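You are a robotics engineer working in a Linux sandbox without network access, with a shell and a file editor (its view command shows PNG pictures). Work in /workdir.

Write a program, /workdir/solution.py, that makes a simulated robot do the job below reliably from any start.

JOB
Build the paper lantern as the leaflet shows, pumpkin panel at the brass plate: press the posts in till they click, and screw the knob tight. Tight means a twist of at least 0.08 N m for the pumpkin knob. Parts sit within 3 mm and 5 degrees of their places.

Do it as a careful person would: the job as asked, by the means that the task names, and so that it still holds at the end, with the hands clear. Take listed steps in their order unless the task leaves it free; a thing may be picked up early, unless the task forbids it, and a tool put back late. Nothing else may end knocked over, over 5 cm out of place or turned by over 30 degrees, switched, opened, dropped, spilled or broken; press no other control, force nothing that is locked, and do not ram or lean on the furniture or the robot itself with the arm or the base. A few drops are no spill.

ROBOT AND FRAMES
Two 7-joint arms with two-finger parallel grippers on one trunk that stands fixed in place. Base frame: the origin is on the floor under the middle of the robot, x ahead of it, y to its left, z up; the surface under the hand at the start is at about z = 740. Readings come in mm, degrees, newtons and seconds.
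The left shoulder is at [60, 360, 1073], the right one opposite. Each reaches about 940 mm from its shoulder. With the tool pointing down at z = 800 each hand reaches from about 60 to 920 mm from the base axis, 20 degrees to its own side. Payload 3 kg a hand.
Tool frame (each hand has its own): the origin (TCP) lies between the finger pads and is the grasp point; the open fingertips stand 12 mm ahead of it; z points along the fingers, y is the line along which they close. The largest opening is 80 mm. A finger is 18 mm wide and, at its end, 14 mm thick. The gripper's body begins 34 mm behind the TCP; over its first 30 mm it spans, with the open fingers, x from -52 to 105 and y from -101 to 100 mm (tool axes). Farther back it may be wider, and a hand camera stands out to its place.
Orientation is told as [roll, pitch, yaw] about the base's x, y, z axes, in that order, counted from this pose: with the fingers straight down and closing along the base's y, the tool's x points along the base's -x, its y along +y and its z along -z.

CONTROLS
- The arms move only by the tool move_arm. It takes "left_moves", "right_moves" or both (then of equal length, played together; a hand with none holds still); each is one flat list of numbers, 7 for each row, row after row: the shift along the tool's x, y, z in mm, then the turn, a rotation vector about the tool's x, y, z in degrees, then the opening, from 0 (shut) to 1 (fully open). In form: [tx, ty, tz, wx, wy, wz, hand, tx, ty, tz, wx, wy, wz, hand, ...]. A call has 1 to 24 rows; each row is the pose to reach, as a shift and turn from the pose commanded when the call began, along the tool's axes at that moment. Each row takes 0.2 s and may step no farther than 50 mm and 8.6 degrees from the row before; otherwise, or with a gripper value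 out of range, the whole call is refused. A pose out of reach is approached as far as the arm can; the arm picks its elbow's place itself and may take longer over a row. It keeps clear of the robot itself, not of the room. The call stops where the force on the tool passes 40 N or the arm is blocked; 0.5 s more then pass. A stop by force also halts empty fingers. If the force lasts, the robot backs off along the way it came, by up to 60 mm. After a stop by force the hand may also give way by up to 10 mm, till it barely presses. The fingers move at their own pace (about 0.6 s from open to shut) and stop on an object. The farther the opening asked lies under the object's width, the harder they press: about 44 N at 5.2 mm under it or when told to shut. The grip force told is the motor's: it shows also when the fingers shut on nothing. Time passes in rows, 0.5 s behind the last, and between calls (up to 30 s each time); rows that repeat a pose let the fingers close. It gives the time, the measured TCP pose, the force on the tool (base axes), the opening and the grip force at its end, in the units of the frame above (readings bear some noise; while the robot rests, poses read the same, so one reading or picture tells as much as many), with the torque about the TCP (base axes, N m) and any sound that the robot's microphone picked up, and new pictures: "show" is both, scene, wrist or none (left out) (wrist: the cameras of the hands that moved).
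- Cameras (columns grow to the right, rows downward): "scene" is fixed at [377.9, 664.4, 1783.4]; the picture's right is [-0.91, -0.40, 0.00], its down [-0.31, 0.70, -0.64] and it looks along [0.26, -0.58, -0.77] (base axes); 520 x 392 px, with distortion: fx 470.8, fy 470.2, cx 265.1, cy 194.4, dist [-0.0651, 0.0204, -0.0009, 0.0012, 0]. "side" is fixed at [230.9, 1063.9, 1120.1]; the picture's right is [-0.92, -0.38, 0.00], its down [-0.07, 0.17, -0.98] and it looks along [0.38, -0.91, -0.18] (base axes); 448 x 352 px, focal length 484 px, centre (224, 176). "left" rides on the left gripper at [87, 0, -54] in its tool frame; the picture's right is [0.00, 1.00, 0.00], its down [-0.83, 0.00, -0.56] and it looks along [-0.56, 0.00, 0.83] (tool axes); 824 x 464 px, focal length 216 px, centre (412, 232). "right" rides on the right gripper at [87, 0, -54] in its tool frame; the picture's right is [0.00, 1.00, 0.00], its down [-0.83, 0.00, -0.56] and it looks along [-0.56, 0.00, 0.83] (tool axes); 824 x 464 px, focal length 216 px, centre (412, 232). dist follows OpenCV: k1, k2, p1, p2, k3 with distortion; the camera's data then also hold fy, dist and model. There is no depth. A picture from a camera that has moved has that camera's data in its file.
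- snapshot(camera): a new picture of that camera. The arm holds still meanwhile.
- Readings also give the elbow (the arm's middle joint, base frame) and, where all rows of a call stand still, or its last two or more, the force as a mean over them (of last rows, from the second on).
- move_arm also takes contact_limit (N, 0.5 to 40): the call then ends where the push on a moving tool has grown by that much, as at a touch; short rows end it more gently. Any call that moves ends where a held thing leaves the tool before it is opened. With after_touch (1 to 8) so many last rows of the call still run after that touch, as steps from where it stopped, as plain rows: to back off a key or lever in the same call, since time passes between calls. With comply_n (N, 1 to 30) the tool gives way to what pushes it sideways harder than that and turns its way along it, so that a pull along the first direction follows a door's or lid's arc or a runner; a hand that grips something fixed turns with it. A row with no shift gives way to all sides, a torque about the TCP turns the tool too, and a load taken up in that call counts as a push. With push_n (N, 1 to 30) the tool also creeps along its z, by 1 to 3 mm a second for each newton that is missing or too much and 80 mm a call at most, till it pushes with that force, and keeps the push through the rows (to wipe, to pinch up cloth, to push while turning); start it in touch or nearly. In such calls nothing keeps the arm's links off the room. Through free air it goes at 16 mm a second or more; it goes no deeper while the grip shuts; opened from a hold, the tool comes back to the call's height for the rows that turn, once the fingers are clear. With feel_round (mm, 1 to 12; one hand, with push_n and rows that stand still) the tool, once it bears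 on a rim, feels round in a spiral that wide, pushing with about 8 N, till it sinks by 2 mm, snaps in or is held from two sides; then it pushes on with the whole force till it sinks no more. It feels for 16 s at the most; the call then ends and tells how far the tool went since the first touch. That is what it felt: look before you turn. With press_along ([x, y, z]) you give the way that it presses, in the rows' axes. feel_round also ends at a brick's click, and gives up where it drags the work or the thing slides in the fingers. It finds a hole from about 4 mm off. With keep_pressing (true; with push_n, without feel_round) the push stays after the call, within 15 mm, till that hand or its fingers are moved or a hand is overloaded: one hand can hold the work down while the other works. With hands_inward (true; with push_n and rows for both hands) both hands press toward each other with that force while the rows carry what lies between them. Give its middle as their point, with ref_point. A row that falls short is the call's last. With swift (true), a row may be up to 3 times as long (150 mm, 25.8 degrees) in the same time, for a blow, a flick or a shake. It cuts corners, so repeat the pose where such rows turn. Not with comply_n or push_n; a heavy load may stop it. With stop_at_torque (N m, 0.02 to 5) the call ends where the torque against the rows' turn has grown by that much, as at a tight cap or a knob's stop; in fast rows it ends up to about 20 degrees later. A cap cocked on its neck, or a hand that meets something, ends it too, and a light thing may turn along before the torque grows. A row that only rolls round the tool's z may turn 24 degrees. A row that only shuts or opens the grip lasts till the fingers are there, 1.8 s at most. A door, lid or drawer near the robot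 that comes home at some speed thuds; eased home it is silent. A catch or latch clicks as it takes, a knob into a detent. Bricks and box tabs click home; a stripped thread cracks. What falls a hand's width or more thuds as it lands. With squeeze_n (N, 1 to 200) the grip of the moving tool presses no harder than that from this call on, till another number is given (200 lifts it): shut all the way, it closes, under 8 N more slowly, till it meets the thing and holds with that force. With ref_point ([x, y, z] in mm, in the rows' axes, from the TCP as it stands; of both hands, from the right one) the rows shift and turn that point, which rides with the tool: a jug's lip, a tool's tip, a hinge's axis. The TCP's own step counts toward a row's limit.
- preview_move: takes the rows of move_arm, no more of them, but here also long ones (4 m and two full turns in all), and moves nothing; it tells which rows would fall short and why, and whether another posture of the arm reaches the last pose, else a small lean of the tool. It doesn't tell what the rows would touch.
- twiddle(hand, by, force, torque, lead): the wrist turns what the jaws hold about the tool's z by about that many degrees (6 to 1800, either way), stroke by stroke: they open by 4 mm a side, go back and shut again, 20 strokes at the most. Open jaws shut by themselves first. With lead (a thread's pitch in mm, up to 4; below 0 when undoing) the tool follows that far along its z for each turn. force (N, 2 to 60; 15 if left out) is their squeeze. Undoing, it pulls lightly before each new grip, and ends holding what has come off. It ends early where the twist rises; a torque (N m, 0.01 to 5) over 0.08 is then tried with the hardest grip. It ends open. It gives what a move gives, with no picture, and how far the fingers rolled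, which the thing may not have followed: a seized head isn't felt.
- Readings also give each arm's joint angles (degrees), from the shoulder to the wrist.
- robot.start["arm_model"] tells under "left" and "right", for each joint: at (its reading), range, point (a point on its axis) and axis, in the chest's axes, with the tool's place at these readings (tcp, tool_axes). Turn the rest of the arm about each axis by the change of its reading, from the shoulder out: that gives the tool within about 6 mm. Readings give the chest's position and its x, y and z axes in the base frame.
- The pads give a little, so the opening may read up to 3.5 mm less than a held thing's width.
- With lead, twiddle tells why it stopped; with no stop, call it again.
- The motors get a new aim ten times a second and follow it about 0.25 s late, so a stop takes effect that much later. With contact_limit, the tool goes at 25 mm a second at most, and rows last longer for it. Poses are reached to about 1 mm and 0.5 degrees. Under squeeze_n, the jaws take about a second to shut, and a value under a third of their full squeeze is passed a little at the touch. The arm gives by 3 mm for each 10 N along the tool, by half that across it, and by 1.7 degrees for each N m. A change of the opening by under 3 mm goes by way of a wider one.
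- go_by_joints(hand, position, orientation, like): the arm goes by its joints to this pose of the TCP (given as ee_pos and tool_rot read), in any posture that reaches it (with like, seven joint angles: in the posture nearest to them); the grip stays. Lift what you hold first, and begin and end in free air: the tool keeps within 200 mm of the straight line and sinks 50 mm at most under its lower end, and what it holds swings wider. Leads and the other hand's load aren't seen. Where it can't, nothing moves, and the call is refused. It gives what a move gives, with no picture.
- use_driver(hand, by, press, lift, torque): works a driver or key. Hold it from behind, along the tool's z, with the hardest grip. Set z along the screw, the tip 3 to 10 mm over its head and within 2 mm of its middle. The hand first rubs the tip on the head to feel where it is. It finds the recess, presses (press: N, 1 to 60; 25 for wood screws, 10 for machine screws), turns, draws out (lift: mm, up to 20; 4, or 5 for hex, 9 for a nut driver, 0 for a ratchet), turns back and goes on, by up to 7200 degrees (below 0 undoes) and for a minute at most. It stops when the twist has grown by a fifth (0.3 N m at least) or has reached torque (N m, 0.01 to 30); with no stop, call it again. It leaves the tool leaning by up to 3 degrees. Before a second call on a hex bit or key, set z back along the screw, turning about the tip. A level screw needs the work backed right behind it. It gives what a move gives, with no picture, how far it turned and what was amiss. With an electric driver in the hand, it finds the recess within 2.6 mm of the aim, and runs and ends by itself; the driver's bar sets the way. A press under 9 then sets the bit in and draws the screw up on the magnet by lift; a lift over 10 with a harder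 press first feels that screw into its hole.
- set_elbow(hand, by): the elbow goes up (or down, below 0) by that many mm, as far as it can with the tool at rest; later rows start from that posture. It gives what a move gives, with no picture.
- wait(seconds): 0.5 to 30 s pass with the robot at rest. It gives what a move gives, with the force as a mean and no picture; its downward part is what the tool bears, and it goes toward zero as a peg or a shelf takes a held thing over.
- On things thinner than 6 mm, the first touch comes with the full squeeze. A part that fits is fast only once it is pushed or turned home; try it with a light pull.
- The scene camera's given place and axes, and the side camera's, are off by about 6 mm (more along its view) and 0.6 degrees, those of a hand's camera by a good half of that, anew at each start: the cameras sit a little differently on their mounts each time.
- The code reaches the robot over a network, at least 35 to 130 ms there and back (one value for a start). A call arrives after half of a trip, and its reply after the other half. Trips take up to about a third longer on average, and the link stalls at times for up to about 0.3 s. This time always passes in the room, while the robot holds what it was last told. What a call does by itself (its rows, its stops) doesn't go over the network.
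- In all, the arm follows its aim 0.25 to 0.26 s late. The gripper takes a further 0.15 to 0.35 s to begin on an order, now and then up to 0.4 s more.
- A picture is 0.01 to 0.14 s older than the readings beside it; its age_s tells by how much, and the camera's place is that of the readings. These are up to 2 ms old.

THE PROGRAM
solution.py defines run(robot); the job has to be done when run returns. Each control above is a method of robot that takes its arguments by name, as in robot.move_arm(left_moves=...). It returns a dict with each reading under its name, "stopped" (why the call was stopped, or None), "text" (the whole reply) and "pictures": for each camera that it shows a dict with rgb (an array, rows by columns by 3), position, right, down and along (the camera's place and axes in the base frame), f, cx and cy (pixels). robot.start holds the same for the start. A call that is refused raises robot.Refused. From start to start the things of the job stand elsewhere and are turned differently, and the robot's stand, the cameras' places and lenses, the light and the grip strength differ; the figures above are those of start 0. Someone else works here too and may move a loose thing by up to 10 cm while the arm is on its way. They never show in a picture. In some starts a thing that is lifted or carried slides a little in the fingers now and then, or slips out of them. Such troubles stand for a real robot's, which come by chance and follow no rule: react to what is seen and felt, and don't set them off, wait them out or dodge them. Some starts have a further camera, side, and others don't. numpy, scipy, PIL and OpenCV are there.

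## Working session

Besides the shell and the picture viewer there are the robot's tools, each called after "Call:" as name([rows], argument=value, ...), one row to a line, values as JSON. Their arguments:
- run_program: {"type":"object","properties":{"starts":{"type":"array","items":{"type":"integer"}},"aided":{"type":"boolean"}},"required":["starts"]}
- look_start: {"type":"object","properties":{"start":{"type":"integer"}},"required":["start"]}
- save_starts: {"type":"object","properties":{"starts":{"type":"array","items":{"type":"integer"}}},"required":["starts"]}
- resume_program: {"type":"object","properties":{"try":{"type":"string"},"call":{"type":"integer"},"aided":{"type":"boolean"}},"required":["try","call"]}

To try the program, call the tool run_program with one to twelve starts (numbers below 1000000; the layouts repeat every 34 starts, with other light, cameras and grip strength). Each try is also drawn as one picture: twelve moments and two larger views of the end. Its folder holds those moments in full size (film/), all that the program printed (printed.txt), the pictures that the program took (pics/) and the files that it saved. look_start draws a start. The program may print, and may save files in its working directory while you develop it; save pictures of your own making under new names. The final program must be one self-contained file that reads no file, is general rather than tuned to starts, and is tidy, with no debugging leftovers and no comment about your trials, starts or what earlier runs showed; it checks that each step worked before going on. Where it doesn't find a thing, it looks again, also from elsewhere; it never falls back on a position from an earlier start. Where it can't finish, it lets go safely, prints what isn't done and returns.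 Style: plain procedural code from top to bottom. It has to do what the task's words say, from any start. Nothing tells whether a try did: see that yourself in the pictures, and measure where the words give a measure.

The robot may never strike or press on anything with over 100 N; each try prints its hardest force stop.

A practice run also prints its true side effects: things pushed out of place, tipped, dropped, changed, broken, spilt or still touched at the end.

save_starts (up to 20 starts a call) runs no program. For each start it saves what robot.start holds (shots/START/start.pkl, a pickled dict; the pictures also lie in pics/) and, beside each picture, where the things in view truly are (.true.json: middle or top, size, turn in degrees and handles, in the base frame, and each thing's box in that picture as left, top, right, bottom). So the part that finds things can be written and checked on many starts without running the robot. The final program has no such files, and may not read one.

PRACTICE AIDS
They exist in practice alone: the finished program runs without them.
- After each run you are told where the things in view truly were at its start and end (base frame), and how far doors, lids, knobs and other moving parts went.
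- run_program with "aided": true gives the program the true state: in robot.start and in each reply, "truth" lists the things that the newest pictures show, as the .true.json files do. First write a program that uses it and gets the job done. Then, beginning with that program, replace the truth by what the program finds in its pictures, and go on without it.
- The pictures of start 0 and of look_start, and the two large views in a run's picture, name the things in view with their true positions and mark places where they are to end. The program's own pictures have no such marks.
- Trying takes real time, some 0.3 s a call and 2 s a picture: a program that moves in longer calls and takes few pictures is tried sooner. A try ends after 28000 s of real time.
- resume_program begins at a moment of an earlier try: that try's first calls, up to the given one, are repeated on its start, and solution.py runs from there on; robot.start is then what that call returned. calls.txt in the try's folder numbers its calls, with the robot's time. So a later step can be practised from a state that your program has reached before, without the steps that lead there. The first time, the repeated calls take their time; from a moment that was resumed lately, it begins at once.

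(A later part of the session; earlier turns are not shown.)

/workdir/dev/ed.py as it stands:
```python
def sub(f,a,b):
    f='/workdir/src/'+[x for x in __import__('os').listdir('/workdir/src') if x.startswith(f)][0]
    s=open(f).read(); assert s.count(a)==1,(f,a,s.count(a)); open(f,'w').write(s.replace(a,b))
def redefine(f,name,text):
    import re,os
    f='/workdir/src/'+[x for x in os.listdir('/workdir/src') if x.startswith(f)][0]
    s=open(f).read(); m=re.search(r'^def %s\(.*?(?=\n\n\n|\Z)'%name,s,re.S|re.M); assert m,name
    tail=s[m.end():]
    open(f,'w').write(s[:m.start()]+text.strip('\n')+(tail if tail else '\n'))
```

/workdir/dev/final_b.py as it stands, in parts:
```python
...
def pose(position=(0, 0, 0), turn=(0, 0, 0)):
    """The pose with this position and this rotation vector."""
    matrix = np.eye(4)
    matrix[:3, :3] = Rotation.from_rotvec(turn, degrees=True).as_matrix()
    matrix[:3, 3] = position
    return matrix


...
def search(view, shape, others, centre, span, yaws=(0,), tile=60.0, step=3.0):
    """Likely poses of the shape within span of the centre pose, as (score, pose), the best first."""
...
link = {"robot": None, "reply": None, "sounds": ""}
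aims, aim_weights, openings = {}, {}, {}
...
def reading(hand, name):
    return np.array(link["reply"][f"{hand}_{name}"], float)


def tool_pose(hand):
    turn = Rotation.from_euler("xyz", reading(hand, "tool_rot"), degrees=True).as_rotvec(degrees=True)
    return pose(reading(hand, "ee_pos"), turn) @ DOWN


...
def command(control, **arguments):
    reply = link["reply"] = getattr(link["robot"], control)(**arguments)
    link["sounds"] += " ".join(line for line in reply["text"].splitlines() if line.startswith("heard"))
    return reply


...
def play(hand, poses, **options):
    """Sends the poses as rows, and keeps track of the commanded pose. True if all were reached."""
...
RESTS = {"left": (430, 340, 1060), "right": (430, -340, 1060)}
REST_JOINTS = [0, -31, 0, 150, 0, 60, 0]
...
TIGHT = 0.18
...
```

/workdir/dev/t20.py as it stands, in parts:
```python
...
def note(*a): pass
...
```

```bash
cd /workdir; sed -n 960,1378p solution.py
```

```text
    return abs(track - where[:2, 3]).max(axis=1).min() < 72 + radius or apart(where, spot) < 115 + 0.7 * radius


def choose_spot():
    """Where on the mat to build: near the foot, with room, and where both hands reach every side."""
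    fixed = [thing["pose"] for name, thing in things.items() if "post" in name or "panel" in name]

    def drawback(spot):
        reach = min(spare_reach("left", spot @ pointing_down(47, 0, 240)),
                    spare_reach("right", spot @ pointing_down(0, 47, 240)))
        return (apart(spot, things["foot"]["pose"]) + 30 * max(0, 4 - reach)
                + 100 * sum(in_the_way(name, things[name]["pose"], spot) for name in LOOSE))

    return min((spot for spot in mat_spots(70, 6.0) if min(apart(spot, other) for other in fixed) > 112), key=drawback)


def parking_spots(name, spot):
    """Free places on the mat for a loose thing, the roomiest first."""
    others = [p["points"][:, :2] for p in scenery(name, "leaflet")]
    border = 90 if name == "roof" else 30

    def merit(where):
        room = min(np.linalg.norm(np.clip(where[:2, 3], p.min(axis=0), p.max(axis=0)) - where[:2, 3]) for p in others)
        return min(room, border + 60) + 0.3 * min(apart(where, spot), 180) - 0.05 * apart(where, things[name]["pose"])

    return sorted((where for where in mat_spots(border, 15.0) if not in_the_way(name, where, spot)
                   and spare_reach("right", where @ pointing_down(0, 0, 20)) > 10), key=merit, reverse=True)[:3]


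# ---------------------------------------------------------------- handling

def raise_hand(hand, rise, step=10):
    move(hand, drawn_in(hand, above(aims[hand], rise)), step=step)


def approach(name, plan):
    """Brings the open hand round the thing, measuring it on the way. False if it has moved."""
    thing, hand = things[name], plan["hand"]
    grip = plan["grip"] @ plan["offset"]
    planned = thing["pose"]
    top = max(p["points"][:, 2].max() for p in body_of(name)) - (planned @ grip)[2, 3]
    openings[hand] = plan["opening"]
    for rise in (max(top + 35, MAT_Z + 160 - (planned @ grip)[2, 3]), top + 22, 0):
        target = above(thing["pose"] @ grip, rise)
        if rise > top + 22:
            arrived = travel(hand, drawn_in(hand, target))
        else:
            arrived = move(hand, target, step=5, contact_limit=4)
        if not measure(name, look(hand)):
            if not thing["hand"]:
                find(name)
            return False
        moved = apart(thing["pose"], planned) > 8 or angle_between(planned, thing["pose"]) > 10
        if moved or not arrived:
            return False
    return apart(thing["pose"] @ grip, tool_pose(hand)) < 2.5


def holds(name, hand):
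    width = things[name]["width"]
    return abs(reading(hand, "width") - width) < min(2, width / 2)


def close_on(name, plan):
    """Shuts the hand and works out how the thing lies in it. False if the width is not the thing's.
    A panel that is scooped up swings in between the pads as they rise with a light squeeze."""
    thing, hand = things[name], plan["hand"]
    slack = inverse(tool_pose(hand)) @ thing["pose"] @ plan["grip"] @ plan["offset"]
    if plan["scoop"]:
        set_opening(hand, 0, squeeze_n=5)
        raise_hand(hand, 110, step=4)
    set_opening(hand, 0, squeeze_n=thing["squeeze"])
    if not holds(name, hand):
        set_opening(hand, plan["opening"])
        return False
    held = pose(slack[:3, 3] * (1, 0, 1), (0, turn_of(slack)[1], 0)) @ inverse(plan["grip"])
    thing.update({key: kit()[name][key] for key in ("shape", "spread", "leans")},
                 hand=hand, held=held, taken_from=tool_pose(hand) @ held)
    return True


def let_go(name, hand):
    thing = things[name]
    thing.update(hand=None, pose=tool_pose(hand) @ thing["held"])
    set_opening(hand, thing["opening"])
    raise_hand(hand, 45)


def pick(name, goal, **facts):
    """Takes the thing with a grip that suits the goal. Returns the plan, or None if there is no such grip."""
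    tried = []
    for _ in range(7):
        plan = plan_grip(name, goal, tried[1:], **facts) or plan_grip(name, goal, **facts)
        if plan is None:
            return None
        if approach(name, plan) and close_on(name, plan):
            return plan
        tried.append(plan)
        raise_hand(plan["hand"], 45)
    raise Stuck(f"the {name} can't be gripped")


def lift(name, hand):
    raise_hand(hand, 26, step=6)
    return holds(name, hand)


def carry(name, hand, where):
    """Takes the held thing to this pose. False if it is lost on the way."""
    travel(hand, drawn_in(hand, where @ inverse(things[name]["held"])))
    return holds(name, hand)


def measure_held(name, hand):
    """Measures how the thing lies in the hand. Where it fits badly there, it may have slid or swung,
    which the other hand's camera helps to tell from the side. Returns this hand's view."""
    thing, view = things[name], look(hand)
    tool, shape, others = view["tool"], placed(thing["shape"], thing["held"]), scenery(name)
    fine, rough = (0.5, 0.3, 0.7, 0.1, 0.3, 0.2), (0.7, 0.4, 1.5, 0.1, 0.7, 0.2)
    where, share = refine([view], shape, others, tool, fine, (3, 2, 1.5))
    if share < 0.8:
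        views = [view, look(OTHER[hand])]
        views[1]["fingers"] += view["fingers"]

        def merits(at):
            return np.array([edge_share(v, placed(shape, at), others) for v in views])

        starts = [shifted(tool, z=-drop) @ pose(turn=(0, swing, 0)) for drop in range(32) for swing in thing["swings"]]
        starts.sort(key=lambda at: -merits(at).sum())
        slid = max((refine(views, shape, others, at, rough)[0] for at in starts[:5]), key=lambda at: merits(at).sum())
        gain = merits(slid) - merits(where)
        if gain[0] > 0.15 and gain.sum() > 0.3:
            print(f"The {name} has slid in the fingers.")
            where = refine([view], shape, others, slid, fine, (3, 2, 1.5))[0]
    thing["held"] = inverse(tool) @ where @ thing["held"]
    thing["pose"] = tool @ thing["held"]
    return view


def recover(name, hand):
    """Looks for a thing that has left the hand. It may now lean, or lie on something."""
    thing = things[name]
    thing.update(hand=None, spread=np.where(kit()[name]["spread"], (5, 5, 10, 5, 5, 5), 0))
    print(f"The {name} has slipped out of the fingers.")
    set_opening(hand, thing["opening"])
    find(name)


def hand_over(name):
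    """One hand takes a toppled part by its side and holds it out to the other, which takes it by
    its top. Returns the plan of the hand that had it last."""
    thing = things[name]
    first = pick(name, None, **thing["side_grip"])
    if first is None:
        raise Stuck(f"no hand can take the {name} as it lies")
    giver = first["hand"]
    offer = things["mat"]["pose"] @ pointing_down(-100, 0, 230, 90 * MIRROR[giver], 45)
    if not (lift(name, giver) and carry(name, giver, offer @ thing["held"])):
        return first
    held = thing["held"]
    thing.update(pose=tool_pose(giver) @ held, spread=(0.3, 4, 4, 3, 0.2, 0.3),
                 leans=[inverse(held) @ pose(turn=(0, swing, 0)) @ held for swing in (-12, -6, 6, 12)])
    things["giver"] = part(gripper_shape(thing["width"]), pose=tool_pose(giver))
    second = pick(name, seat_of(name), hands=(OTHER[giver],))
    del things["giver"]
    if second is None:
        raise Stuck(f"the {name} can't be handed over")
    thing["taken_from"] = thing["first_pose"]
    set_opening(giver, thing["opening"])
    move(giver, aims[giver] @ pose((0, 0, -90)), step=15)
    return second


def put_down(name, hand, where):
    """Lowers the held thing at this pose until it bears, and lets go. False if it is lost on the way."""
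    if not carry(name, hand, shifted(where, z=25)):
        return False
    measure_held(name, hand)
    move(hand, shifted(where, z=22) @ inverse(things[name]["held"]))
    move(hand, shifted(where, z=-10) @ inverse(things[name]["held"]), step=2, contact_limit=3)
    let_go(name, hand)
    return True


def park(name, spot):
    """Moves a loose thing to a free place on the mat."""
    for goal in parking_spots(name, spot):
        plan = pick(name, goal, tilts=(0, 4, -4, 8, -8, 12, -12, 20, -20, 30, -30))
        if plan is not None:
            hand = plan["hand"]
            if not (lift(name, hand) and put_down(name, hand, goal @ upright(0, 0, 0, plan["turn"]))):
                recover(name, hand)
            elif not measure(name, look(hand)):
                find(name)
            return
    raise Stuck(f"the {name} is out of the hands' reach")


# ---------------------------------------------------------------- the leaflet's steps

STROKE = 168.0
TIGHT = 0.18


def set_foot():
    """Slides the foot, by its ring, to a spot where both hands can work on it."""
    foot = things["foot"]
    spot = choose_spot()
    for _ in range(5):
        for name in LOOSE:
            if in_the_way(name, things[name]["pose"], spot):
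                park(name, spot)
        if apart(foot["pose"], spot) < 4 and abs(yaw_of(inverse(spot) @ foot["pose"])) < 5:
            return
        start = foot["pose"]
        plan = pick("foot", spot)
        if plan is None:
            break
        hand = plan["hand"]
        if apart(foot["pose"], start) < 8:
            move(hand, spot @ inverse(foot["held"]), step=6, turn=4, contact_limit=12)
        let_go("foot", hand)
        foot["pose"] = upright(*foot["pose"][:2, 3], MAT_Z, yaw_of(foot["pose"]))
        if not measure("foot", look(hand)):
            find("foot")
    raise Stuck("the foot can't be brought within reach")


def seat_of(name, turn=0):
    return things["foot"]["pose"] @ things[name]["seat"] @ upright(0, 0, 0, turn)


def above_seat(name, hand):
    return (tool_pose(hand) @ things[name]["held"])[2, 3] - seat_of(name)[2, 3]


def is_home(name, hand):
    return "snap" in link["sounds"] or above_seat(name, hand) < things[name]["leeway"]


def line_up(name, plan):
    """Brings the held part right over its seat, measuring both. False if the part is lost."""
    thing, hand = things[name], plan["hand"]
    gaps = [125, 30] if name == "tea light" else [42, 10]
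    for _ in range(6):
        if not carry(name, hand, shifted(seat_of(name, plan["turn"]), z=thing["depth"] + gaps[0])):
            return False
        aimed = seat_of(name, plan["turn"]) @ inverse(thing["held"])
        if not measure("foot", measure_held(name, hand)):
            find("foot")
        elif apart(aimed, seat_of(name, plan["turn"]) @ inverse(thing["held"])) < 5:
            gaps.pop(0)
            if not gaps:
                return True
    raise Stuck(f"the {name} can't be lined up with its seat")


def feel_for_grooves(hand):
    """Lets a panel that bears on the posts' tops feel round until it sinks."""
    downward = [float(v) for v in -aims[hand][2, :3]]
    command("move_arm", **{hand + "_moves": [0] * 14}, push_n=3, feel_round=3, press_along=downward)
    take_aim(hand)


def lower_in(name, plan, nudge):
    """Lowers the held part into its seat until it bears. A post that hasn't clicked is pressed on,
    and the knob is given its first turn."""
    thing, hand = things[name], plan["hand"]
    tool = shifted(seat_of(name, plan["turn"]) @ inverse(thing["held"]), *nudge)
    move(hand, shifted(tool, z=thing["depth"] + 5))
    if name.endswith("panel"):
        if not move(hand, shifted(tool, z=thing["depth"] - 12), step=1.5, contact_limit=thing["push"]):
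            feel_for_grooves(hand)
        if above_seat(name, hand) > thing["depth"] - 7:
            return
        if not move(hand, shifted(tool, z=6), step=5, contact_limit=2 * thing["push"]):
            return
    move(hand, shifted(tool, z=-7), step=1, contact_limit=thing["push"])
    if name.startswith("post") and "snap" not in link["sounds"] and above_seat(name, hand) < 5:
        move(hand, shifted(tool, z=-12), step=1, contact_limit=2 * thing["push"])
    if name == "knob" and above_seat(name, hand) < thing["depth"] + 2:
        move(hand, aims[hand] @ pose(turn=(0, 0, STROKE)), turn=8.4, push_n=3)
        take_aim(hand)


def bring_home(name, plan):
    """Puts the held part in its seat; after a miss it measures anew and aims a little to one side.
    False if the part is lost."""
    hand = plan["hand"]
    for nudge in [(0, 0), (0, 0), (0.9, 0), (-0.9, 0), (0, 0.9), (0, -0.9), (0, 0), (1, 1), (-1, -1), (1, -1), (-1, 1)]:
        if not line_up(name, plan):
            return False
        lower_in(name, plan, nudge)
        if not holds(name, hand):
            return False
        if not is_home(name, hand):
            measure_held(name, hand)
        if is_home(name, hand):
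            return True
        print(f"The {name} has missed its seat.")
        raise_hand(hand, things[name]["depth"] + 10 - above_seat(name, hand), step=5)
    raise Stuck(f"the {name} doesn't go in")


def resists(hand):
    """Twists on slowly. True if the twist grows well past what counts as tight."""
    for _ in range(8):
        play(hand, [aims[hand] @ pose(turn=(0, 0, 3))] * 8)
        twist = reading(hand, "ft_torque")[2]
        if twist > TIGHT:
            print(f"The knob holds a twist of {twist:.2f} N m.")
            return True
    return False


def screw_tight(hand):
    """Runs the knob down its stud stroke by stroke, pressing so that the lantern doesn't turn along.
    False if the knob is lost."""
    knob = things["knob"]
    rise = above_seat("knob", hand)
    knob.update(hand=None, pose=shifted(seat_of("knob"), z=rise))
    for _ in range(24):
        set_opening(hand, knob["opening"])
        yaw = wrist_middle(hand, aims[hand]) + STROKE / 2
        move(hand, aims[hand] @ pose(turn=(0, 0, stance(hand, aims[hand])[5] - yaw)), turn=20)
        view = look(hand)
        if not measure("foot", view):
            find("foot")
        knob["pose"] = shifted(seat_of("knob"), z=rise)
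        grip = pointing_down(*shifted(knob["pose"], z=knob["height"])[:3, 3], yaw)
        travel(hand, grip)
        set_opening(hand, 0, squeeze_n=knob["squeeze"])
        if not holds("knob", hand):
            return False
        move(hand, shifted(grip, z=-3))
        if move(hand, aims[hand] @ pose(turn=(0, 0, STROKE)), turn=12, stop_at_torque=0.15):
            rise = max(0.0, rise - KNOB_PITCH * STROKE / 360)
        else:
            move(hand, shifted(aims[hand], z=-4.5), step=1.5)
            if resists(hand):
                raise_hand(hand, 4.5)
                return True
    raise Stuck("the knob doesn't get tight")


def sits(name, hand):
    """Looks whether the part sits in its seat, from another side if need be."""
    thing = things[name]
    thing["pose"] = seat_of(name)
    _, _, z, _, _, yaw = stance(hand, aims[hand])
    for yaw in (yaw, wrist_middle(hand, aims[hand]) - 45, wrist_middle(hand, aims[hand]) + 45):
        view = look_from(hand, pointing_down(*things["foot"]["pose"][:2, 3], max(z, MAT_Z + 185), yaw))
        measure("foot", view)
        thing["pose"] = seat_of(name)
        where, share = refine([view], thing["shape"], scenery(name), seat_of(name), (2, 2, 2, 0.5, 0.5, 1))
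        if share > 0.55 and np.linalg.norm((where - seat_of(name))[:3, 3]) < 2.2:
            return True
    if share > 0.55:
        thing["pose"] = where
    else:
        find(name)
    return False


def fit(name):
    """Fetches the part and fits it to the lantern."""
    thing = things[name]
    for _ in range(9):
        plan = pick(name, seat_of(name))
        if plan is None and name in LOOSE:
            park(name, things["foot"]["pose"])
            continue
        plan = plan or pick(name, seat_of(name), **thing["top_grip"]) or hand_over(name)
        hand, link["sounds"] = plan["hand"], ""
        if name == "knob":
            plan["turn"] = wrist_middle(hand, seat_of(name)) + STROKE / 2 - yaw_of(seat_of(name) @ plan["grip"] @ DOWN)
        if not (lift(name, hand) and bring_home(name, plan) and (name != "knob" or screw_tight(hand))):
            recover(name, hand)
            continue
        let_go(name, hand)
        if sits(name, hand):
            things["foot"]["shape"] = things["foot"]["shape"] + placed(things.pop(name)["shape"], thing["seat"])
            if name == "roof":
                things["foot"]["spread"] = (5, 5, 1, 0, 0, 5)
            return
    raise Stuck(f"the {name} can't be fitted")


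def clear_hands():
    """Puts back whatever a hand still holds, and takes both hands away."""
    for name, thing in things.items():
        if thing["hand"]:
            put_down(name, thing["hand"], thing["taken_from"])
    for hand in SHOULDERS:
        if openings[hand] == 0:
            set_opening(hand, 50)
            raise_hand(hand, 45)
        rest(hand)


def run(robot):
    link.update(robot=robot, reply=robot.start)
    things.clear()
    for hand in SHOULDERS:
        take_aim(hand)
        openings[hand] = 80
    to_do = list(kit())
    try:
        survey()
        while to_do:
            if to_do[0] == "foot":
                set_foot()
            else:
                fit(to_do[0])
            to_do.pop(0)
        print("The lantern is built.")
    except (Stuck, robot.Refused) as reason:
        print(f"Stopped: {reason}. Not done: {', '.join(to_do)}.")
    clear_hands()
```

```bash
cd /workdir; for d in runs/032_start5030 runs/032_start5031 runs/032_start5026; do echo == $d; grep -E "(twist|stopped|stroke|pressed)" $d/log.txt | cut -c1-170 | tail -28; done
```

```text
== runs/032_start5030
589s c367 p92 pressed [-0.1  0.8  5.1] 27.5
592s c368 p92 stroke [-0.05  0.08  0.01] [-1.5  0.1  6. ] <724.0 6.8 932.3|16.3 179.0 0.1> 0.24
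601s c374 p93 pressed [-0.5 -0.1  5.6] 28.1
604s c375 p93 stroke [-0.03  0.03 -0.03] [-2.  -0.9  4.6] <724.2 7.1 931.7|15.4 179.2 0.1> 0.86
613s c381 p94 pressed [-2.1  0.9  3.6] 27.7
616s c382 p94 stroke [-0.02  0.04 -0.03] [-0.3 -0.6  3.2] <724.2 6.5 930.5|15.7 179.1 0.1> 1.06
625s c388 p95 pressed [-1.8  0.2  4.9] 27.9
628s c389 p95 stroke [-0.02  0.02 -0.02] [-1.8  2.6  1.9] <725.3 6.3 930.0|16.0 179.1 -0.0> 0.54
636s c395 p96 pressed [-1.5  1.7  2.9] 28.3
640s c396 p96 stroke [-0.04  0.07  0.04] [-1.9 -0.3  2.6] <725.9 6.2 929.6|15.7 179.2 0.3> 1.60
648s c402 p97 pressed [-1.  -1.2  4.7] 27.0
652s c403 p97 stroke [-0.09  0.06  0.  ] [-1.6 -1.   4.1] <725.8 6.8 930.4|15.8 179.0 -0.0> 2.40
660s c409 p98 pressed [-1.1 -0.3  2.7] 28.0
      >> stopped in row 14 (right hand): the torque grew by the amount asked; the commanded pose is now the measured one
664s c410 p98 stopped [ 0.02  0.   -0.02] [ 1.3 -0.4  0.8] <726.4 7.2 928.4|-12.5 179.4 -0.1>
667s c412 p98 twist [-0.05  0.05  0.1 ] [-0.9 -1.9  6.2] 28.0 <726.6 7.5 928.4|-8.9 179.4 -0.1>
669s c413 p98 twist [-0.03  0.01  0.15] [ 0.6 -0.9  6.6] 28.0 <725.9 8.0 928.1|-3.9 179.6 -0.1>
671s c414 p98 twist [0.04 0.01 0.15] [-0.9 -2.1  5.7] 28.0 <726.0 8.2 927.9|0.9 179.7 -0.3>
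674s c415 p98 twist [-0.03 -0.01  0.16] [0.  0.2 6.1] 28.0 <725.5 8.2 927.8|5.0 179.3 0.1>
676s c416 p98 twist [ 0.03 -0.03  0.05] [0.7 0.2 6.2] 27.8 <725.2 8.2 927.7|9.7 179.1 -0.1>
678s c417 p98 twist [0.01 0.01 0.09] [1.9 0.4 5.1] 27.8 <725.4 8.1 927.5|14.7 178.9 -0.1>
680s c418 p98 twist [ 0.02 -0.04 -0.02] [-0.4 -1.2  5.6] 27.7 <726.0 8.3 927.3|20.2 178.5 -0.4>
682s c419 p98 twist [-0.06  0.03  0.17] [-0.7 -1.2  4.4] 27.2 <725.9 8.3 927.3|24.1 177.9 -0.1>
691s c425 p99 pressed [-2.9 -0.2  3.4] 27.7
      >> stopped in row 2 (right hand): the torque grew by the amount asked; the commanded pose is now the measured one
692s c426 p99 stopped [-0.03 -0.07  0.  ] [-0.1  0.1  0.6] <727.5 8.3 928.5|175.6 -39.2 -0.2>
696s c428 p99 twist [-0.04  0.13  0.11] [-0.7 -0.7  6.2] 27.6 <727.4 8.0 928.4|174.7 -43.4 0.0>
698s c429 p99 twist [-0.04  0.15  0.2 ] [-1.5 -0.6  9.1] 27.6 <727.7 8.0 928.4|173.5 -48.1 0.0>
== runs/032_start5031
560s c349 p92 pressed [-0.3 -0.7  4.6] 28.2
563s c350 p92 stroke [-0.03  0.01  0.  ] [-2.7 -2.6  4. ] <678.8 -69.6 932.9|22.1 178.6 -0.2> 4.42
572s c356 p93 pressed [-1.5 -0.8  3. ] 27.9
576s c357 p93 stroke [-0.03  0.   -0.03] [-3.9 -1.5  5.3] <679.4 -68.9 933.6|21.6 178.7 0.0> 7.98
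585s c363 p94 pressed [-1.8 -0.6  4.1] 27.6
588s c364 p94 stroke [-0.01  0.04 -0.02] [-1.9 -0.6  3.7] <679.4 -69.0 932.0|21.9 178.5 0.4> 5.56
597s c370 p95 pressed [ 0.5 -1.6  4.7] 28.0
600s c371 p95 stroke [-0.12 -0.03  0.  ] [-2.8  0.7  2. ] <679.9 -67.5 933.7|21.9 178.5 0.1> 4.37
609s c377 p96 pressed [-1.6 -2.1  4.5] 27.8
612s c378 p96 stroke [-0.02  0.04  0.  ] [-1.3 -0.7  2.7] <679.6 -67.0 931.0|22.1 178.6 -0.2> 4.09
621s c384 p97 pressed [0.9 1.2 5.3] 28.2
624s c385 p97 stroke [-0.03  0.03 -0.02] [-1.8 -1.5  4.5] <680.0 -66.7 931.9|21.5 178.7 0.3> 4.72
633s c391 p98 pressed [ 0.7 -1.9  3.5] 28.0
637s c392 p98 stroke [-0.04 -0.01 -0.02] [-1.2  0.6  3.6] <680.1 -66.4 930.4|-21.6 -178.6 -0.2> 3.80
645s c398 p99 pressed [-1.7 -0.8  4.7] 27.8
649s c399 p99 stroke [-0.03  0.04 -0.01] [-2.7 -2.5  5. ] <680.2 -66.5 930.1|21.4 178.5 -0.0> 2.59
658s c405 p100 pressed [-1.5 -0.7  5.2] 27.9
662s c406 p100 stroke [-0.22  0.02 -0.02] [-0.8 -2.2  4.4] <681.5 -66.2 931.0|21.8 178.6 0.1> 3.75
670s c412 p101 pressed [-0.3 -1.9  3.3] 27.5
674s c413 p101 stroke [-0.03 -0.08 -0.03] [-2.4  0.6  4.7] <680.7 -65.4 928.5|21.3 178.7 -0.3> 2.69
683s c419 p102 pressed [-1.2 -0.6  4.9] 28.0
686s c420 p102 stroke [-0.05  0.03 -0.04] [-3.5  0.8  7. ] <681.5 -65.6 929.9|21.6 178.5 -0.0> 6.89
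695s c426 p103 pressed [-0.9 -0.5  4.4] 28.0
      >> stopped in row 14 (right hand): the torque grew by the amount asked; the commanded pose is now the measured one
698s c427 p103 stopped [-0.01  0.03 -0.05] [-0.4  1.2  0.9] <682.3 -65.4 927.0|-2.2 179.9 0.2>
702s c429 p103 twist [-0.04  0.03  0.12] [0.6 0.9 6.1] 27.7 <683.3 -65.3 926.9|1.7 179.5 0.3>
704s c430 p103 twist [-0.13  0.01  0.19] [-0.1  1.4  5.5] 27.5 <683.0 -65.6 926.7|6.3 179.5 0.4>
== runs/032_start5026
548s c351 p93 pressed [-0.5 -0.6  4.6] 28.2
551s c352 p93 stroke [-0.06  0.   -0.02] [-2.9  1.4  4.4] <723.9 14.4 934.4|-15.1 -179.3 -0.2> 4.79
560s c358 p94 pressed [-1.3 -0.3  6.6] 27.4
564s c359 p94 stroke [ 0.05 -0.01 -0.01] [1.6 0.  7. ] <725.2 13.9 934.6|14.9 179.3 -0.0> 2.94
572s c365 p95 pressed [-0.4 -0.1  6.5] 28.0
576s c366 p95 stroke [-0.02  0.05  0.  ] [-1.1  0.3  5. ] <724.9 14.0 933.0|15.4 179.3 0.2> 1.95
584s c372 p96 pressed [-2.  -1.4  4.2] 27.8
588s c373 p96 stroke [-0.03  0.04 -0.03] [ 0.3 -1.6  4.3] <725.3 14.2 931.4|14.7 179.4 0.2> 0.49
596s c379 p97 pressed [-0.2 -1.4  4.2] 27.4
600s c380 p97 stroke [-0.05  0.04 -0.02] [0.1 0.5 5. ] <724.5 14.5 931.8|15.4 179.1 -0.0> 1.15
608s c386 p98 pressed [1.6 1.  3.5] 28.2
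612s c387 p98 stroke [-0.05  0.01 -0.03] [ 0.3 -0.1  3.3] <724.6 14.7 931.7|14.9 179.2 -0.0> 3.28
620s c393 p99 pressed [1.  1.2 3.5] 27.3
623s c394 p99 stroke [-0.01  0.05  0.  ] [-0.8  2.   3.3] <724.7 14.7 930.8|15.2 179.4 0.0> 1.45
632s c400 p100 pressed [-0.2 -0.8  3.2] 28.2
636s c401 p100 stroke [0.01 0.08 0.01] [0.2 0.7 3.5] <725.2 14.0 930.5|14.9 179.3 0.1> 0.36
644s c407 p101 pressed [-0.5  0.1  4.9] 28.1
647s c408 p101 stroke [-0.01  0.02 -0.01] [-2.  -0.3  3.8] <725.1 14.6 930.6|15.1 179.4 0.0> 0.13
655s c414 p102 pressed [-1.4 -1.1  4.6] 27.5
658s c415 p102 stroke [-0.02  0.06  0.  ] [-0.8  0.8  4.2] <725.3 14.0 930.1|15.4 179.2 -0.0> 1.81
667s c421 p103 pressed [2.3 2.  4.2] 27.8
670s c422 p103 stroke [-0.03  0.03 -0.03] [0.  0.7 4. ] <725.3 14.2 929.7|15.1 179.4 0.2> 0.43
679s c428 p104 pressed [-0.8 -0.8  4.1] 27.3
      >> stopped in row 14 (right hand): the torque grew by the amount asked; the commanded pose is now the measured one
682s c429 p104 stopped [-0.01  0.01  0.01] [-0.4 -0.1  1.7] <725.5 13.8 928.7|9.7 -179.7 -0.2>
685s c431 p104 twist [-0.03  0.07  0.09] [-1.3 -2.2  7.4] 27.6 <725.8 14.0 928.9|-5.8 179.6 0.2>
688s c432 p104 twist [ 0.   -0.04  0.26] [-1.2 -0.8  6.1] 27.6 <726.2 14.7 929.1|-1.3 179.9 0.0>
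```

```bash
cd /workdir; for d in runs/02[5-8]_* runs/03[12]_*; do [ -f $d/log.txt ] || continue; python - "$d" <<'E'
import sys,re
d=sys.argv[1]
out=[]
for l in open(d+'/log.txt'):
    m=re.search(r' twist \[(.*?)\] \[(.*?)\] (\S+) <(\S+) (\S+) ([\d.]+)',l)
    if m:
        t=[float(v) for v in m.group(1).split()];f=[float(v) for v in m.group(2).split()]
        out.append(f"{t[2]:.2f}/{f[2]:.0f}")
    elif ' stopped [' in l: out.append('|')
if out: print(d[5:],' '.join(out))
E
done
```

```text
025_start12 | 0.20/7
028_start2040 | 0.10/6 0.26/6
028_start2042 | 0.14/5 0.13/6 0.13/7 0.10/5 0.03/6 0.03/6 0.09/6 0.29/6
028_start2049 | 0.21/9
028_start2050 | 0.19/8
028_start2051 | 0.12/6 0.27/7
028_start2052 | 0.13/8 0.26/8
028_start2054 | 0.17/7 0.39/5
028_start2055 | 0.16/7 0.21/6
028_start2065 | 0.11/8 0.19/7
028_start2067 | -0.02/6 0.02/6 0.11/6 0.13/6 0.22/5
028_start2068 | 0.12/9 0.14/6 0.30/7
028_start2069 | 0.31/6
031_start5013 | 0.07/8 0.19/6
031_start5024 | 0.13/5 0.24/7
032_start5025 | 0.12/6 0.12/6 0.09/5 0.02/6 -0.01/4 0.16/4 0.16/4 0.23/5
032_start5026 | 0.09/7 0.26/6
032_start5027 | 0.01/6 0.11/6 0.12/6 0.19/6
032_start5028 | 0.12/7 0.30/6
032_start5029 | 0.11/8 0.32/9
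032_start5030 | 0.10/6 0.15/7 0.15/6 0.16/6 0.05/6 0.09/5 -0.02/6 0.17/4 | 0.11/6 0.20/9
032_start5031 | 0.12/6 0.19/6
032_start5032 | 0.26/7
032_start5033 | 0.13/7 0.26/6
032_start5034 | 0.21/8
032_start5035 | 0.11/10 0.18/6 0.17/7 0.18/8 0.14/8 0.12/6 0.07/6 0.09/4 | 0.14/7 0.26/7
032_start5036 | 0.29/6
```

```bash
cd /workdir; ls runs/032_start5025 runs/032_start5025/pics | head -30; for d in runs/032_start5025 runs/028_start2042 runs/032_start5035; do echo == $d; grep -E "(twist|stopped \[|knob seen|sits knob|sits roof|pressed)" $d/log.txt | cut -c1-190 | tail -16; done; cat dev/logging.py 2>/dev/null | head -60; ls dev
```

```text
runs/032_start5025:
calls.txt
film
film.png
log.txt
p0.pkl
p1.pkl
p10.pkl
p100.pkl
p101.pkl
p102.pkl
p11.pkl
p12.pkl
p13.pkl
p14.pkl
p15.pkl
p16.pkl
p17.pkl
p18.pkl
p19.pkl
p2.pkl
p20.pkl
p21.pkl
p22.pkl
p23.pkl
p24.pkl
p25.pkl
p26.pkl
p27.pkl
p28.pkl
== runs/032_start5025
612s c399 p99 knob seen 0.98 <0.0 0.1 1.6|0.0 0.0 -0.0>
616s c402 p99 pressed [-0.6 -0.2  4.4] 28.0
624s c406 p100 knob seen 0.52 <0.3 0.0 1.3|0.0 0.0 -0.0>
628s c409 p100 pressed [-3.2 -1.2  6. ] 27.2
635s c413 p101 knob seen 0.05 <-0.1 0.2 0.6|0.0 0.0 -0.0>
639s c416 p101 pressed [-1.5 -1.1  4.1] 28.1
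643s c417 p101 stopped [-0.04  0.04 -0.08] [-1.   1.1 -0.2] <725.8 13.0 928.5|-19.6 178.7 0.2>
646s c419 p101 twist [-0.03 -0.02  0.12] [-1.9  1.4  5.6] 28.1 <726.9 12.8 928.5|-15.5 178.7 0.2>
648s c420 p101 twist [-0.05  0.    0.12] [-1.1  0.8  6.3] 28.1 <727.2 12.6 928.2|-11.1 179.2 0.7>
650s c421 p101 twist [-0.07 -0.03  0.09] [ 0.1 -0.9  4.9] 28.2 <727.1 12.6 927.9|-5.8 179.6 0.5>
653s c422 p101 twist [-0.07 -0.03  0.02] [ 0.1 -0.7  5.6] 27.9 <727.1 12.9 927.7|-1.1 179.7 0.6>
655s c423 p101 twist [-0.11 -0.03 -0.01] [0.8 1.  4.4] 27.5 <727.2 12.6 927.4|3.8 179.6 0.3>
657s c424 p101 twist [-0.02  0.06  0.16] [ 0.2 -0.1  4. ] 27.2 <727.2 12.7 927.3|8.1 179.3 0.4>
659s c425 p101 twist [0.01 0.03 0.16] [0.7 0.6 4. ] 27.2 <726.9 13.0 927.2|12.2 179.1 0.6>
661s c426 p101 twist [0.05 0.02 0.23] [0.  2.8 4.9] 27.5 <727.3 12.8 927.1|17.1 178.9 0.3>
666s c431 p102 sits knob <-0.0 0.0 -0.1|-0.0 0.0 0.0> 0.92
== runs/028_start2042
612s c399 p97 knob seen 2.31 <0.7 -0.2 2.3|0.0 0.0 -0.0>
616s c402 p97 pressed [-1.3 -0.1  3.3] 27.9
624s c406 p98 knob seen 1.85 <0.7 -0.2 1.8|0.0 0.0 -0.0>
628s c409 p98 pressed [-0.4  0.2  5. ] 27.4
636s c413 p99 knob seen 1.38 <1.1 -0.4 1.4|0.0 0.0 -0.0>
640s c416 p99 pressed [-0.1  0.8  4.9] 28.1
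643s c417 p99 stopped [ 0.02  0.   -0.05] [-0.1  0.5  1.2] <722.3 5.6 929.6|-18.3 178.8 0.2>
647s c419 p99 twist [-0.05  0.03  0.14] [ 0.6 -0.9  5.3] 28.2 <722.6 6.3 929.8|-14.2 178.6 0.3>
649s c420 p99 twist [-0.05  0.    0.13] [-0.6 -0.3  6.1] 28.2 <722.3 6.6 929.7|-9.5 179.2 0.4>
651s c421 p99 twist [ 0.   -0.02  0.13] [-0.2  0.6  6.6] 28.2 <722.3 6.6 929.6|-4.9 179.6 0.3>
653s c422 p99 twist [-0.04  0.    0.1 ] [-0.3 -0.8  5.2] 28.1 <722.7 6.7 929.6|-0.5 179.3 0.3>
655s c423 p99 twist [0.01 0.   0.03] [0.8 0.7 5.8] 27.7 <722.5 6.6 929.6|5.0 179.5 0.3>
657s c424 p99 twist [-0.01  0.02  0.03] [-0.3 -0.1  5.9] 27.4 <722.6 6.5 929.6|9.7 179.0 0.7>
660s c425 p99 twist [-0.03  0.02  0.09] [1.1 1.1 5.6] 27.0 <722.6 6.4 929.6|14.1 178.8 0.7>
662s c426 p99 twist [-0.07 -0.01  0.29] [-0.2  0.3  6. ] 27.0 <722.7 6.4 929.6|18.3 178.7 0.6>
667s c431 p100 sits knob <-0.1 0.1 0.6|0.0 -0.0 -0.0> 0.97
== runs/032_start5035
688s c440 p105 pressed [-2.2  0.7  5.3] 27.5
691s c441 p105 stopped [ 0.05 -0.01 -0.01] [-1.9  0.   2.1] <686.8 -58.2 929.4|-10.0 179.6 0.5>
694s c443 p105 twist [-0.02  0.06  0.11] [-2.1 -0.4  9.6] 27.6 <687.5 -58.4 929.1|-5.5 179.5 0.5>
696s c444 p105 twist [0.12 0.   0.18] [-0.3 -1.   6.3] 27.5 <688.0 -57.9 929.1|-1.4 179.6 0.3>
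698s c445 p105 twist [0.   0.03 0.17] [-0.7  1.1  6.7] 27.8 <687.7 -58.0 929.0|3.6 179.7 0.6>
701s c446 p105 twist [ 0.04 -0.01  0.18] [-0.5  0.   7.6] 28.1 <687.9 -57.9 929.1|8.2 179.6 0.8>
703s c447 p105 twist [-0.08  0.04  0.14] [-0.9  1.2  7.7] 28.0 <687.6 -58.0 928.7|13.1 179.0 0.7>
705s c448 p105 twist [-0.02  0.01  0.12] [-0.4  1.3  5.8] 28.0 <687.8 -58.5 928.2|18.0 178.9 0.4>
707s c449 p105 twist [-0.09  0.02  0.07] [-0.6  2.1  6.4] 28.0 <687.8 -58.7 927.8|22.3 178.2 0.4>
709s c450 p105 twist [-0.05  0.02  0.09] [0.5 1.4 4.4] 27.9 <687.8 -58.8 927.5|26.8 177.5 0.7>
714s c453 p106 knob seen 1.33 <0.2 0.0 0.9|0.0 0.0 -0.0>
718s c456 p106 pressed [-0.4 -0.1  3.8] 27.6
719s c457 p106 stopped [-0.02  0.03 -0.01] [ 0.   0.3 -0.1] <687.2 -58.1 928.8|174.8 -42.9 0.0>
722s c459 p106 twist [-0.02  0.06  0.14] [-1.5 -0.7  7.3] 27.7 <687.6 -57.9 928.6|173.7 -47.2 0.2>
724s c460 p106 twist [0.   0.   0.26] [-0.7  0.   7.2] 27.7 <687.9 -57.8 928.5|-172.4 51.4 -0.4>
729s c465 p107 sits knob <0.1 0.1 0.8|0.0 0.0 0.0> 0.95
cal0.pkl
drop.py
e1.py
e10.py
e11.py
e12.py
e13.py
e14.py
e15.py
e16.py
e2.py
e3.py
e4.py
e5.py
e6.py
e7.py
e8.py
e9.py
ed.py
fallen.py
final.py
final_a.py
final_b.py
fit0.py
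lib0.py
lib1.py
m1.py
m2.py
m3.py
off.py
src_v1
src_v2
src_v3
src_v4
t1.py
t10.py
t11.py
t12.py
t13.py
t14.py
t15.py
t16.py
t17.py
t18.py
t19.py
t2.py
t20.py
t21.py
t22.py
t23.py
t24.py
t25.py
t26.py
t27.py
t28.py
t29.py
t3.py
t4.py
t5.py
t6.py
t7.py
t8.py
t9.py
v.py
wrap.py
x.py
z.py
```

```bash
cd /workdir; cat dev/wrap.py | head -70; grep -vE "(twist|pressed|stroke)" runs/032_start5030/log.txt | tail -32 | cut -c1-200
```

```text
# ================================================================ DEV ONLY
import pickle, time, traceback, sys
np.set_printoptions(precision=2, suppress=True, linewidth=250)
_dev = {"n": 0, "truth": {}, "t0": time.time(), "calls": 0, "quiet": False}
def _f(x):
    if isinstance(x, np.ndarray) and x.shape == (4, 4): return f"<{x[0,3]:.1f} {x[1,3]:.1f} {x[2,3]:.1f}|" + " ".join(f"{v:.1f}" for v in turn_of(x)) + ">"
    if isinstance(x, (float, np.floating)): return f"{x:.2f}"
    if isinstance(x, (list, tuple)): return "[" + " ".join(_f(v) for v in x) + "]"
    return str(x)
def _log(*a):
    with open("log.txt", "a") as f: print(*a, file=f)
def note(*a):
    line = " ".join([f"{link['reply']['time_s']:.0f}s c{_dev['calls']} p{_dev['n']-1}"] + [_f(x) for x in a]); _log(line)
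    if str(a[0]).isupper(): _dev.setdefault("events", []).append(" ".join(line.split()[1:6]))
class _Robot:
    def __init__(s, r): s.r = r; s.start = r.start; s.Refused = r.Refused
    def __getattr__(s, k):
        f = getattr(s.r, k)
        def g(**kw):
            r = f(**kw); _dev["calls"] += 1
            for l in r["text"].split("\n"):
                key = l.split(":")[0]
                if k != "snapshot" and not key.startswith(("left_", "right_", "chest", "time_s", "left joints", "right joints", "stops so", "strokes")) and "changed by as much" not in l: _log("      >>", l[:260])
            if k == "snapshot":
                h = kw["camera"]; d = dict(r["pictures"][h]); d["truth"] = r.get("truth"); d["hand"] = h
                d["reading"] = {a: b for a, b in link["reply"].items() if a != "pictures"}
                d["things"] = things; d["mounts"] = mounts; d["rgb"] = cv2.imencode(".png", d["rgb"])[1]
                pickle.dump(d, open(f"p{_dev['n']}.pkl", "wb")); _dev["n"] += 1
                for t in r.get("truth") or []:
                    if "board" in t["name"] or "leaflet" in t["name"]: continue
                    now = (tuple(t["centre"]), t["yaw"], t["tilt"]); old = _dev["truth"].setdefault(t["name"], [])
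                    if not any(np.linalg.norm(np.subtract(now[0], o[0])) < 1.1 and abs(now[1] - o[1]) < 1.1 and abs(now[2] - o[2]) < 1.1 for o in old[-12:]):
                        old.append(now); _log(f"      TRUE p{_dev['n']-1}", t["name"], *now)
            return r
        return g
_run = run
def run(robot):
    try: _run(_Robot(robot))
    except Exception: traceback.print_exc(file=sys.stdout)
    print("; ".join(_dev.get("events", []))[:600])
    print("real", round(time.time() - _dev["t0"]), "cpu", round(time.process_time()), "calls", _dev["calls"])
664s c410 p98 stopped [ 0.02  0.   -0.02] [ 1.3 -0.4  0.8] <726.4 7.2 928.4|-12.5 179.4 -0.1>
      TRUE p99 battery tea light (726.0, 8.0, 780.0) 52.0 0
      TRUE p99 pumpkin lantern panel (681.0, 14.0, 816.0) -99.0 0
      TRUE p99 bat lantern panel (720.0, -39.0, 816.0) -9.0 0
      TRUE p99 leaf lantern panel (773.0, 0.0, 816.0) 81.0 0
      TRUE p99 acorn lantern panel (734.0, 54.0, 816.0) 171.0 0
      TRUE p99 lantern roof (727.0, 8.0, 897.0) -10.0 0
      TRUE p99 corner post (688.0, 62.0, 816.0) -99.0 0
      TRUE p99 corner post (673.0, -31.0, 816.0) -99.0 0
      TRUE p99 corner post (780.0, 47.0, 816.0) -99.0 0
      TRUE p99 corner post (766.0, -46.0, 816.0) -99.0 0
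      TRUE p99 pumpkin knob (727.0, 8.0, 928.0) 148.0 0
      TRUE p99 lantern foot (727.0, 8.0, 757.0) -99.0 0
687s c422 p99 measure foot <726.7 7.6 745.8|0.0 0.0 -10.0> 0.78 0.64
687s c422 p99 knob seen 0.79 <1.0 -0.2 0.8|0.0 0.0 0.0>
      >> stopped in row 2 (right hand): the torque grew by the amount asked; the commanded pose is now the measured one
692s c426 p99 stopped [-0.03 -0.07  0.  ] [-0.1  0.1  0.6] <727.5 8.3 928.5|175.6 -39.2 -0.2>
      TRUE p100 battery tea light (727.0, 8.0, 780.0) 39.0 0
      TRUE p100 pumpkin lantern panel (684.0, 25.0, 816.0) -112.0 0
      TRUE p100 bat lantern panel (710.0, -36.0, 816.0) -22.0 0
      TRUE p100 leaf lantern panel (771.0, -10.0, 816.0) 68.0 0
      TRUE p100 acorn lantern panel (746.0, 51.0, 816.0) 158.0 0
      TRUE p100 lantern roof (728.0, 8.0, 897.0) -22.0 0
      TRUE p100 corner post (702.0, 69.0, 816.0) -112.0 0
      TRUE p100 corner post (667.0, -18.0, 816.0) -112.0 0
      TRUE p100 corner post (789.0, 34.0, 816.0) -112.0 0
      TRUE p100 corner post (754.0, -53.0, 816.0) -112.0 0
      TRUE p100 pumpkin knob (728.0, 8.0, 928.0) 136.0 0
      TRUE p100 lantern foot (728.0, 8.0, 757.0) -112.0 0
703s c434 p100 measure foot <724.6 8.6 746.0|0.0 0.0 -11.7> 0.17 0.19
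703s c434 p100 sits knob <0.8 0.5 -0.3|-0.0 0.0 0.0> 1.00
712s c437 p100 reset right 3.95 <429.9 -339.6 1060.9|0.2 -179.8 0.2> [1.10 -30.90 1.90 150.50 1.10 60.60 2.10]
```

```bash
cd /workdir; cp -r src dev/src_v5; cp solution.py dev/final_c_unrun.py; cat dev/ed.py; grep -n "go_by_joints" -B5 -A4 src/e_finding.py; head -14 src/a_geometry.py
```

```text
def sub(f,a,b):
    f='/workdir/src/'+[x for x in __import__('os').listdir('/workdir/src') if x.startswith(f)][0]
    s=open(f).read(); assert s.count(a)==1,(f,a,s.count(a)); open(f,'w').write(s.replace(a,b))
def redefine(f,name,text):
    import re,os
    f='/workdir/src/'+[x for x in os.listdir('/workdir/src') if x.startswith(f)][0]
    s=open(f).read(); m=re.search(r'^def %s\(.*?(?=\n\n\n|\Z)'%name,s,re.S|re.M); assert m,name
    tail=s[m.end():]
    open(f,'w').write(s[:m.start()]+text.strip('\n')+(tail if tail else '\n'))
27-
28-def rest(hand):
29-    """Takes the hand out of the other's way, and its elbow back on top, away from the wall."""
30-    home = pointing_down(*RESTS[hand])
31-    if apart(aims[hand], home) > 5 and travel(hand, home) and elbow_swing(hand) > 30:
32:        command("go_by_joints", hand=hand, position=list(RESTS[hand]), orientation=[0, 0, 0], like=REST_JOINTS)
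33-        take_aim(hand)
34-        note("reset", hand, elbow_swing(hand), aims[hand], link["reply"][hand + "_joint angles"])
35-
36-
"""Builds the paper lantern: posts, tea light, four panels, roof and knob.

Every part is modelled as a few convex pieces. The same pieces serve to find the part in
the hand cameras' pictures, to measure its pose by its edges, and to keep the hands clear.
Lengths are in mm, angles in degrees, and poses are 4 x 4 matrices in the base frame.
"""
import itertools

import cv2
import numpy as np
from scipy.ndimage import gaussian_filter1d, map_coordinates
from scipy.spatial import ConvexHull
from scipy.spatial.transform import Rotation
```

```bash
cd /workdir; python - <<'E'
import sys; sys.path.insert(0,'dev')
from ed import *
sub('g','TIGHT = 0.18','# The twist that counts as tight (0.08 N m), with a margin for the readings\' noise.\nTIGHT = 0.12')
redefine('g','resists','''
def resists(hand):
    """Twists on slowly, well past what counts as tight or until the pads slip. True if the knob is tight."""
    twist = 0.0
    for _ in range(8):
        play(hand, [aims[hand] @ pose(turn=(0, 0, 3))] * 8)
        note("twist", reading(hand, "ft_torque"), reading(hand, "ft_force"), reading(hand, "width"), tool_pose(hand))
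        twist = max(twist, reading(hand, "ft_torque")[2])
        if twist > 1.5 * TIGHT:
            break
    print(f"The knob holds a twist of {twist:.2f} N m.")
    return twist > TIGHT
''')
sub('e','''        command("go_by_joints", hand=hand, position=list(RESTS[hand]), orientation=[0, 0, 0], like=REST_JOINTS)
''','''        with contextlib.suppress(link["robot"].Refused):
            command("go_by_joints", hand=hand, position=list(RESTS[hand]), orientation=[0, 0, 0], like=REST_JOINTS)
''')
sub('a','import itertools\n','import contextlib\nimport itertools\n')
E
python dev/final.py; python -m py_compile solution.py && diff dev/final_b.py solution.py; cp solution.py dev/final_c.py; md5sum solution.py; grep -nE "open\(|pickle|note\(|truth" solution.py
```

```text
/workdir/solution.py 1382 lines
6a7
> import contextlib
669c670,671
<         command("go_by_joints", hand=hand, position=list(RESTS[hand]), orientation=[0, 0, 0], like=REST_JOINTS)
---
>         with contextlib.suppress(link["robot"].Refused):
>             command("go_by_joints", hand=hand, position=list(RESTS[hand]), orientation=[0, 0, 0], like=REST_JOINTS)
1161c1163,1164
< TIGHT = 0.18
---
> # The twist that counts as tight (0.08 N m), with a margin for the readings' noise.
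> TIGHT = 0.12
1265c1268,1269
<     """Twists on slowly. True if the twist grows well past what counts as tight."""
---
>     """Twists on slowly, well past what counts as tight or until the pads slip. True if the knob is tight."""
>     twist = 0.0
1268,1272c1272,1276
<         twist = reading(hand, "ft_torque")[2]
<         if twist > TIGHT:
<             print(f"The knob holds a twist of {twist:.2f} N m.")
<             return True
<     return False
---
>         twist = max(twist, reading(hand, "ft_torque")[2])
>         if twist > 1.5 * TIGHT:
>             break
>     print(f"The knob holds a twist of {twist:.2f} N m.")
>     return twist > TIGHT
1327c1331
<     for _ in range(5):
---
>     for _ in range(9):
4f1404d7d4e39d2db20a99fe56ba42a0  solution.py
```

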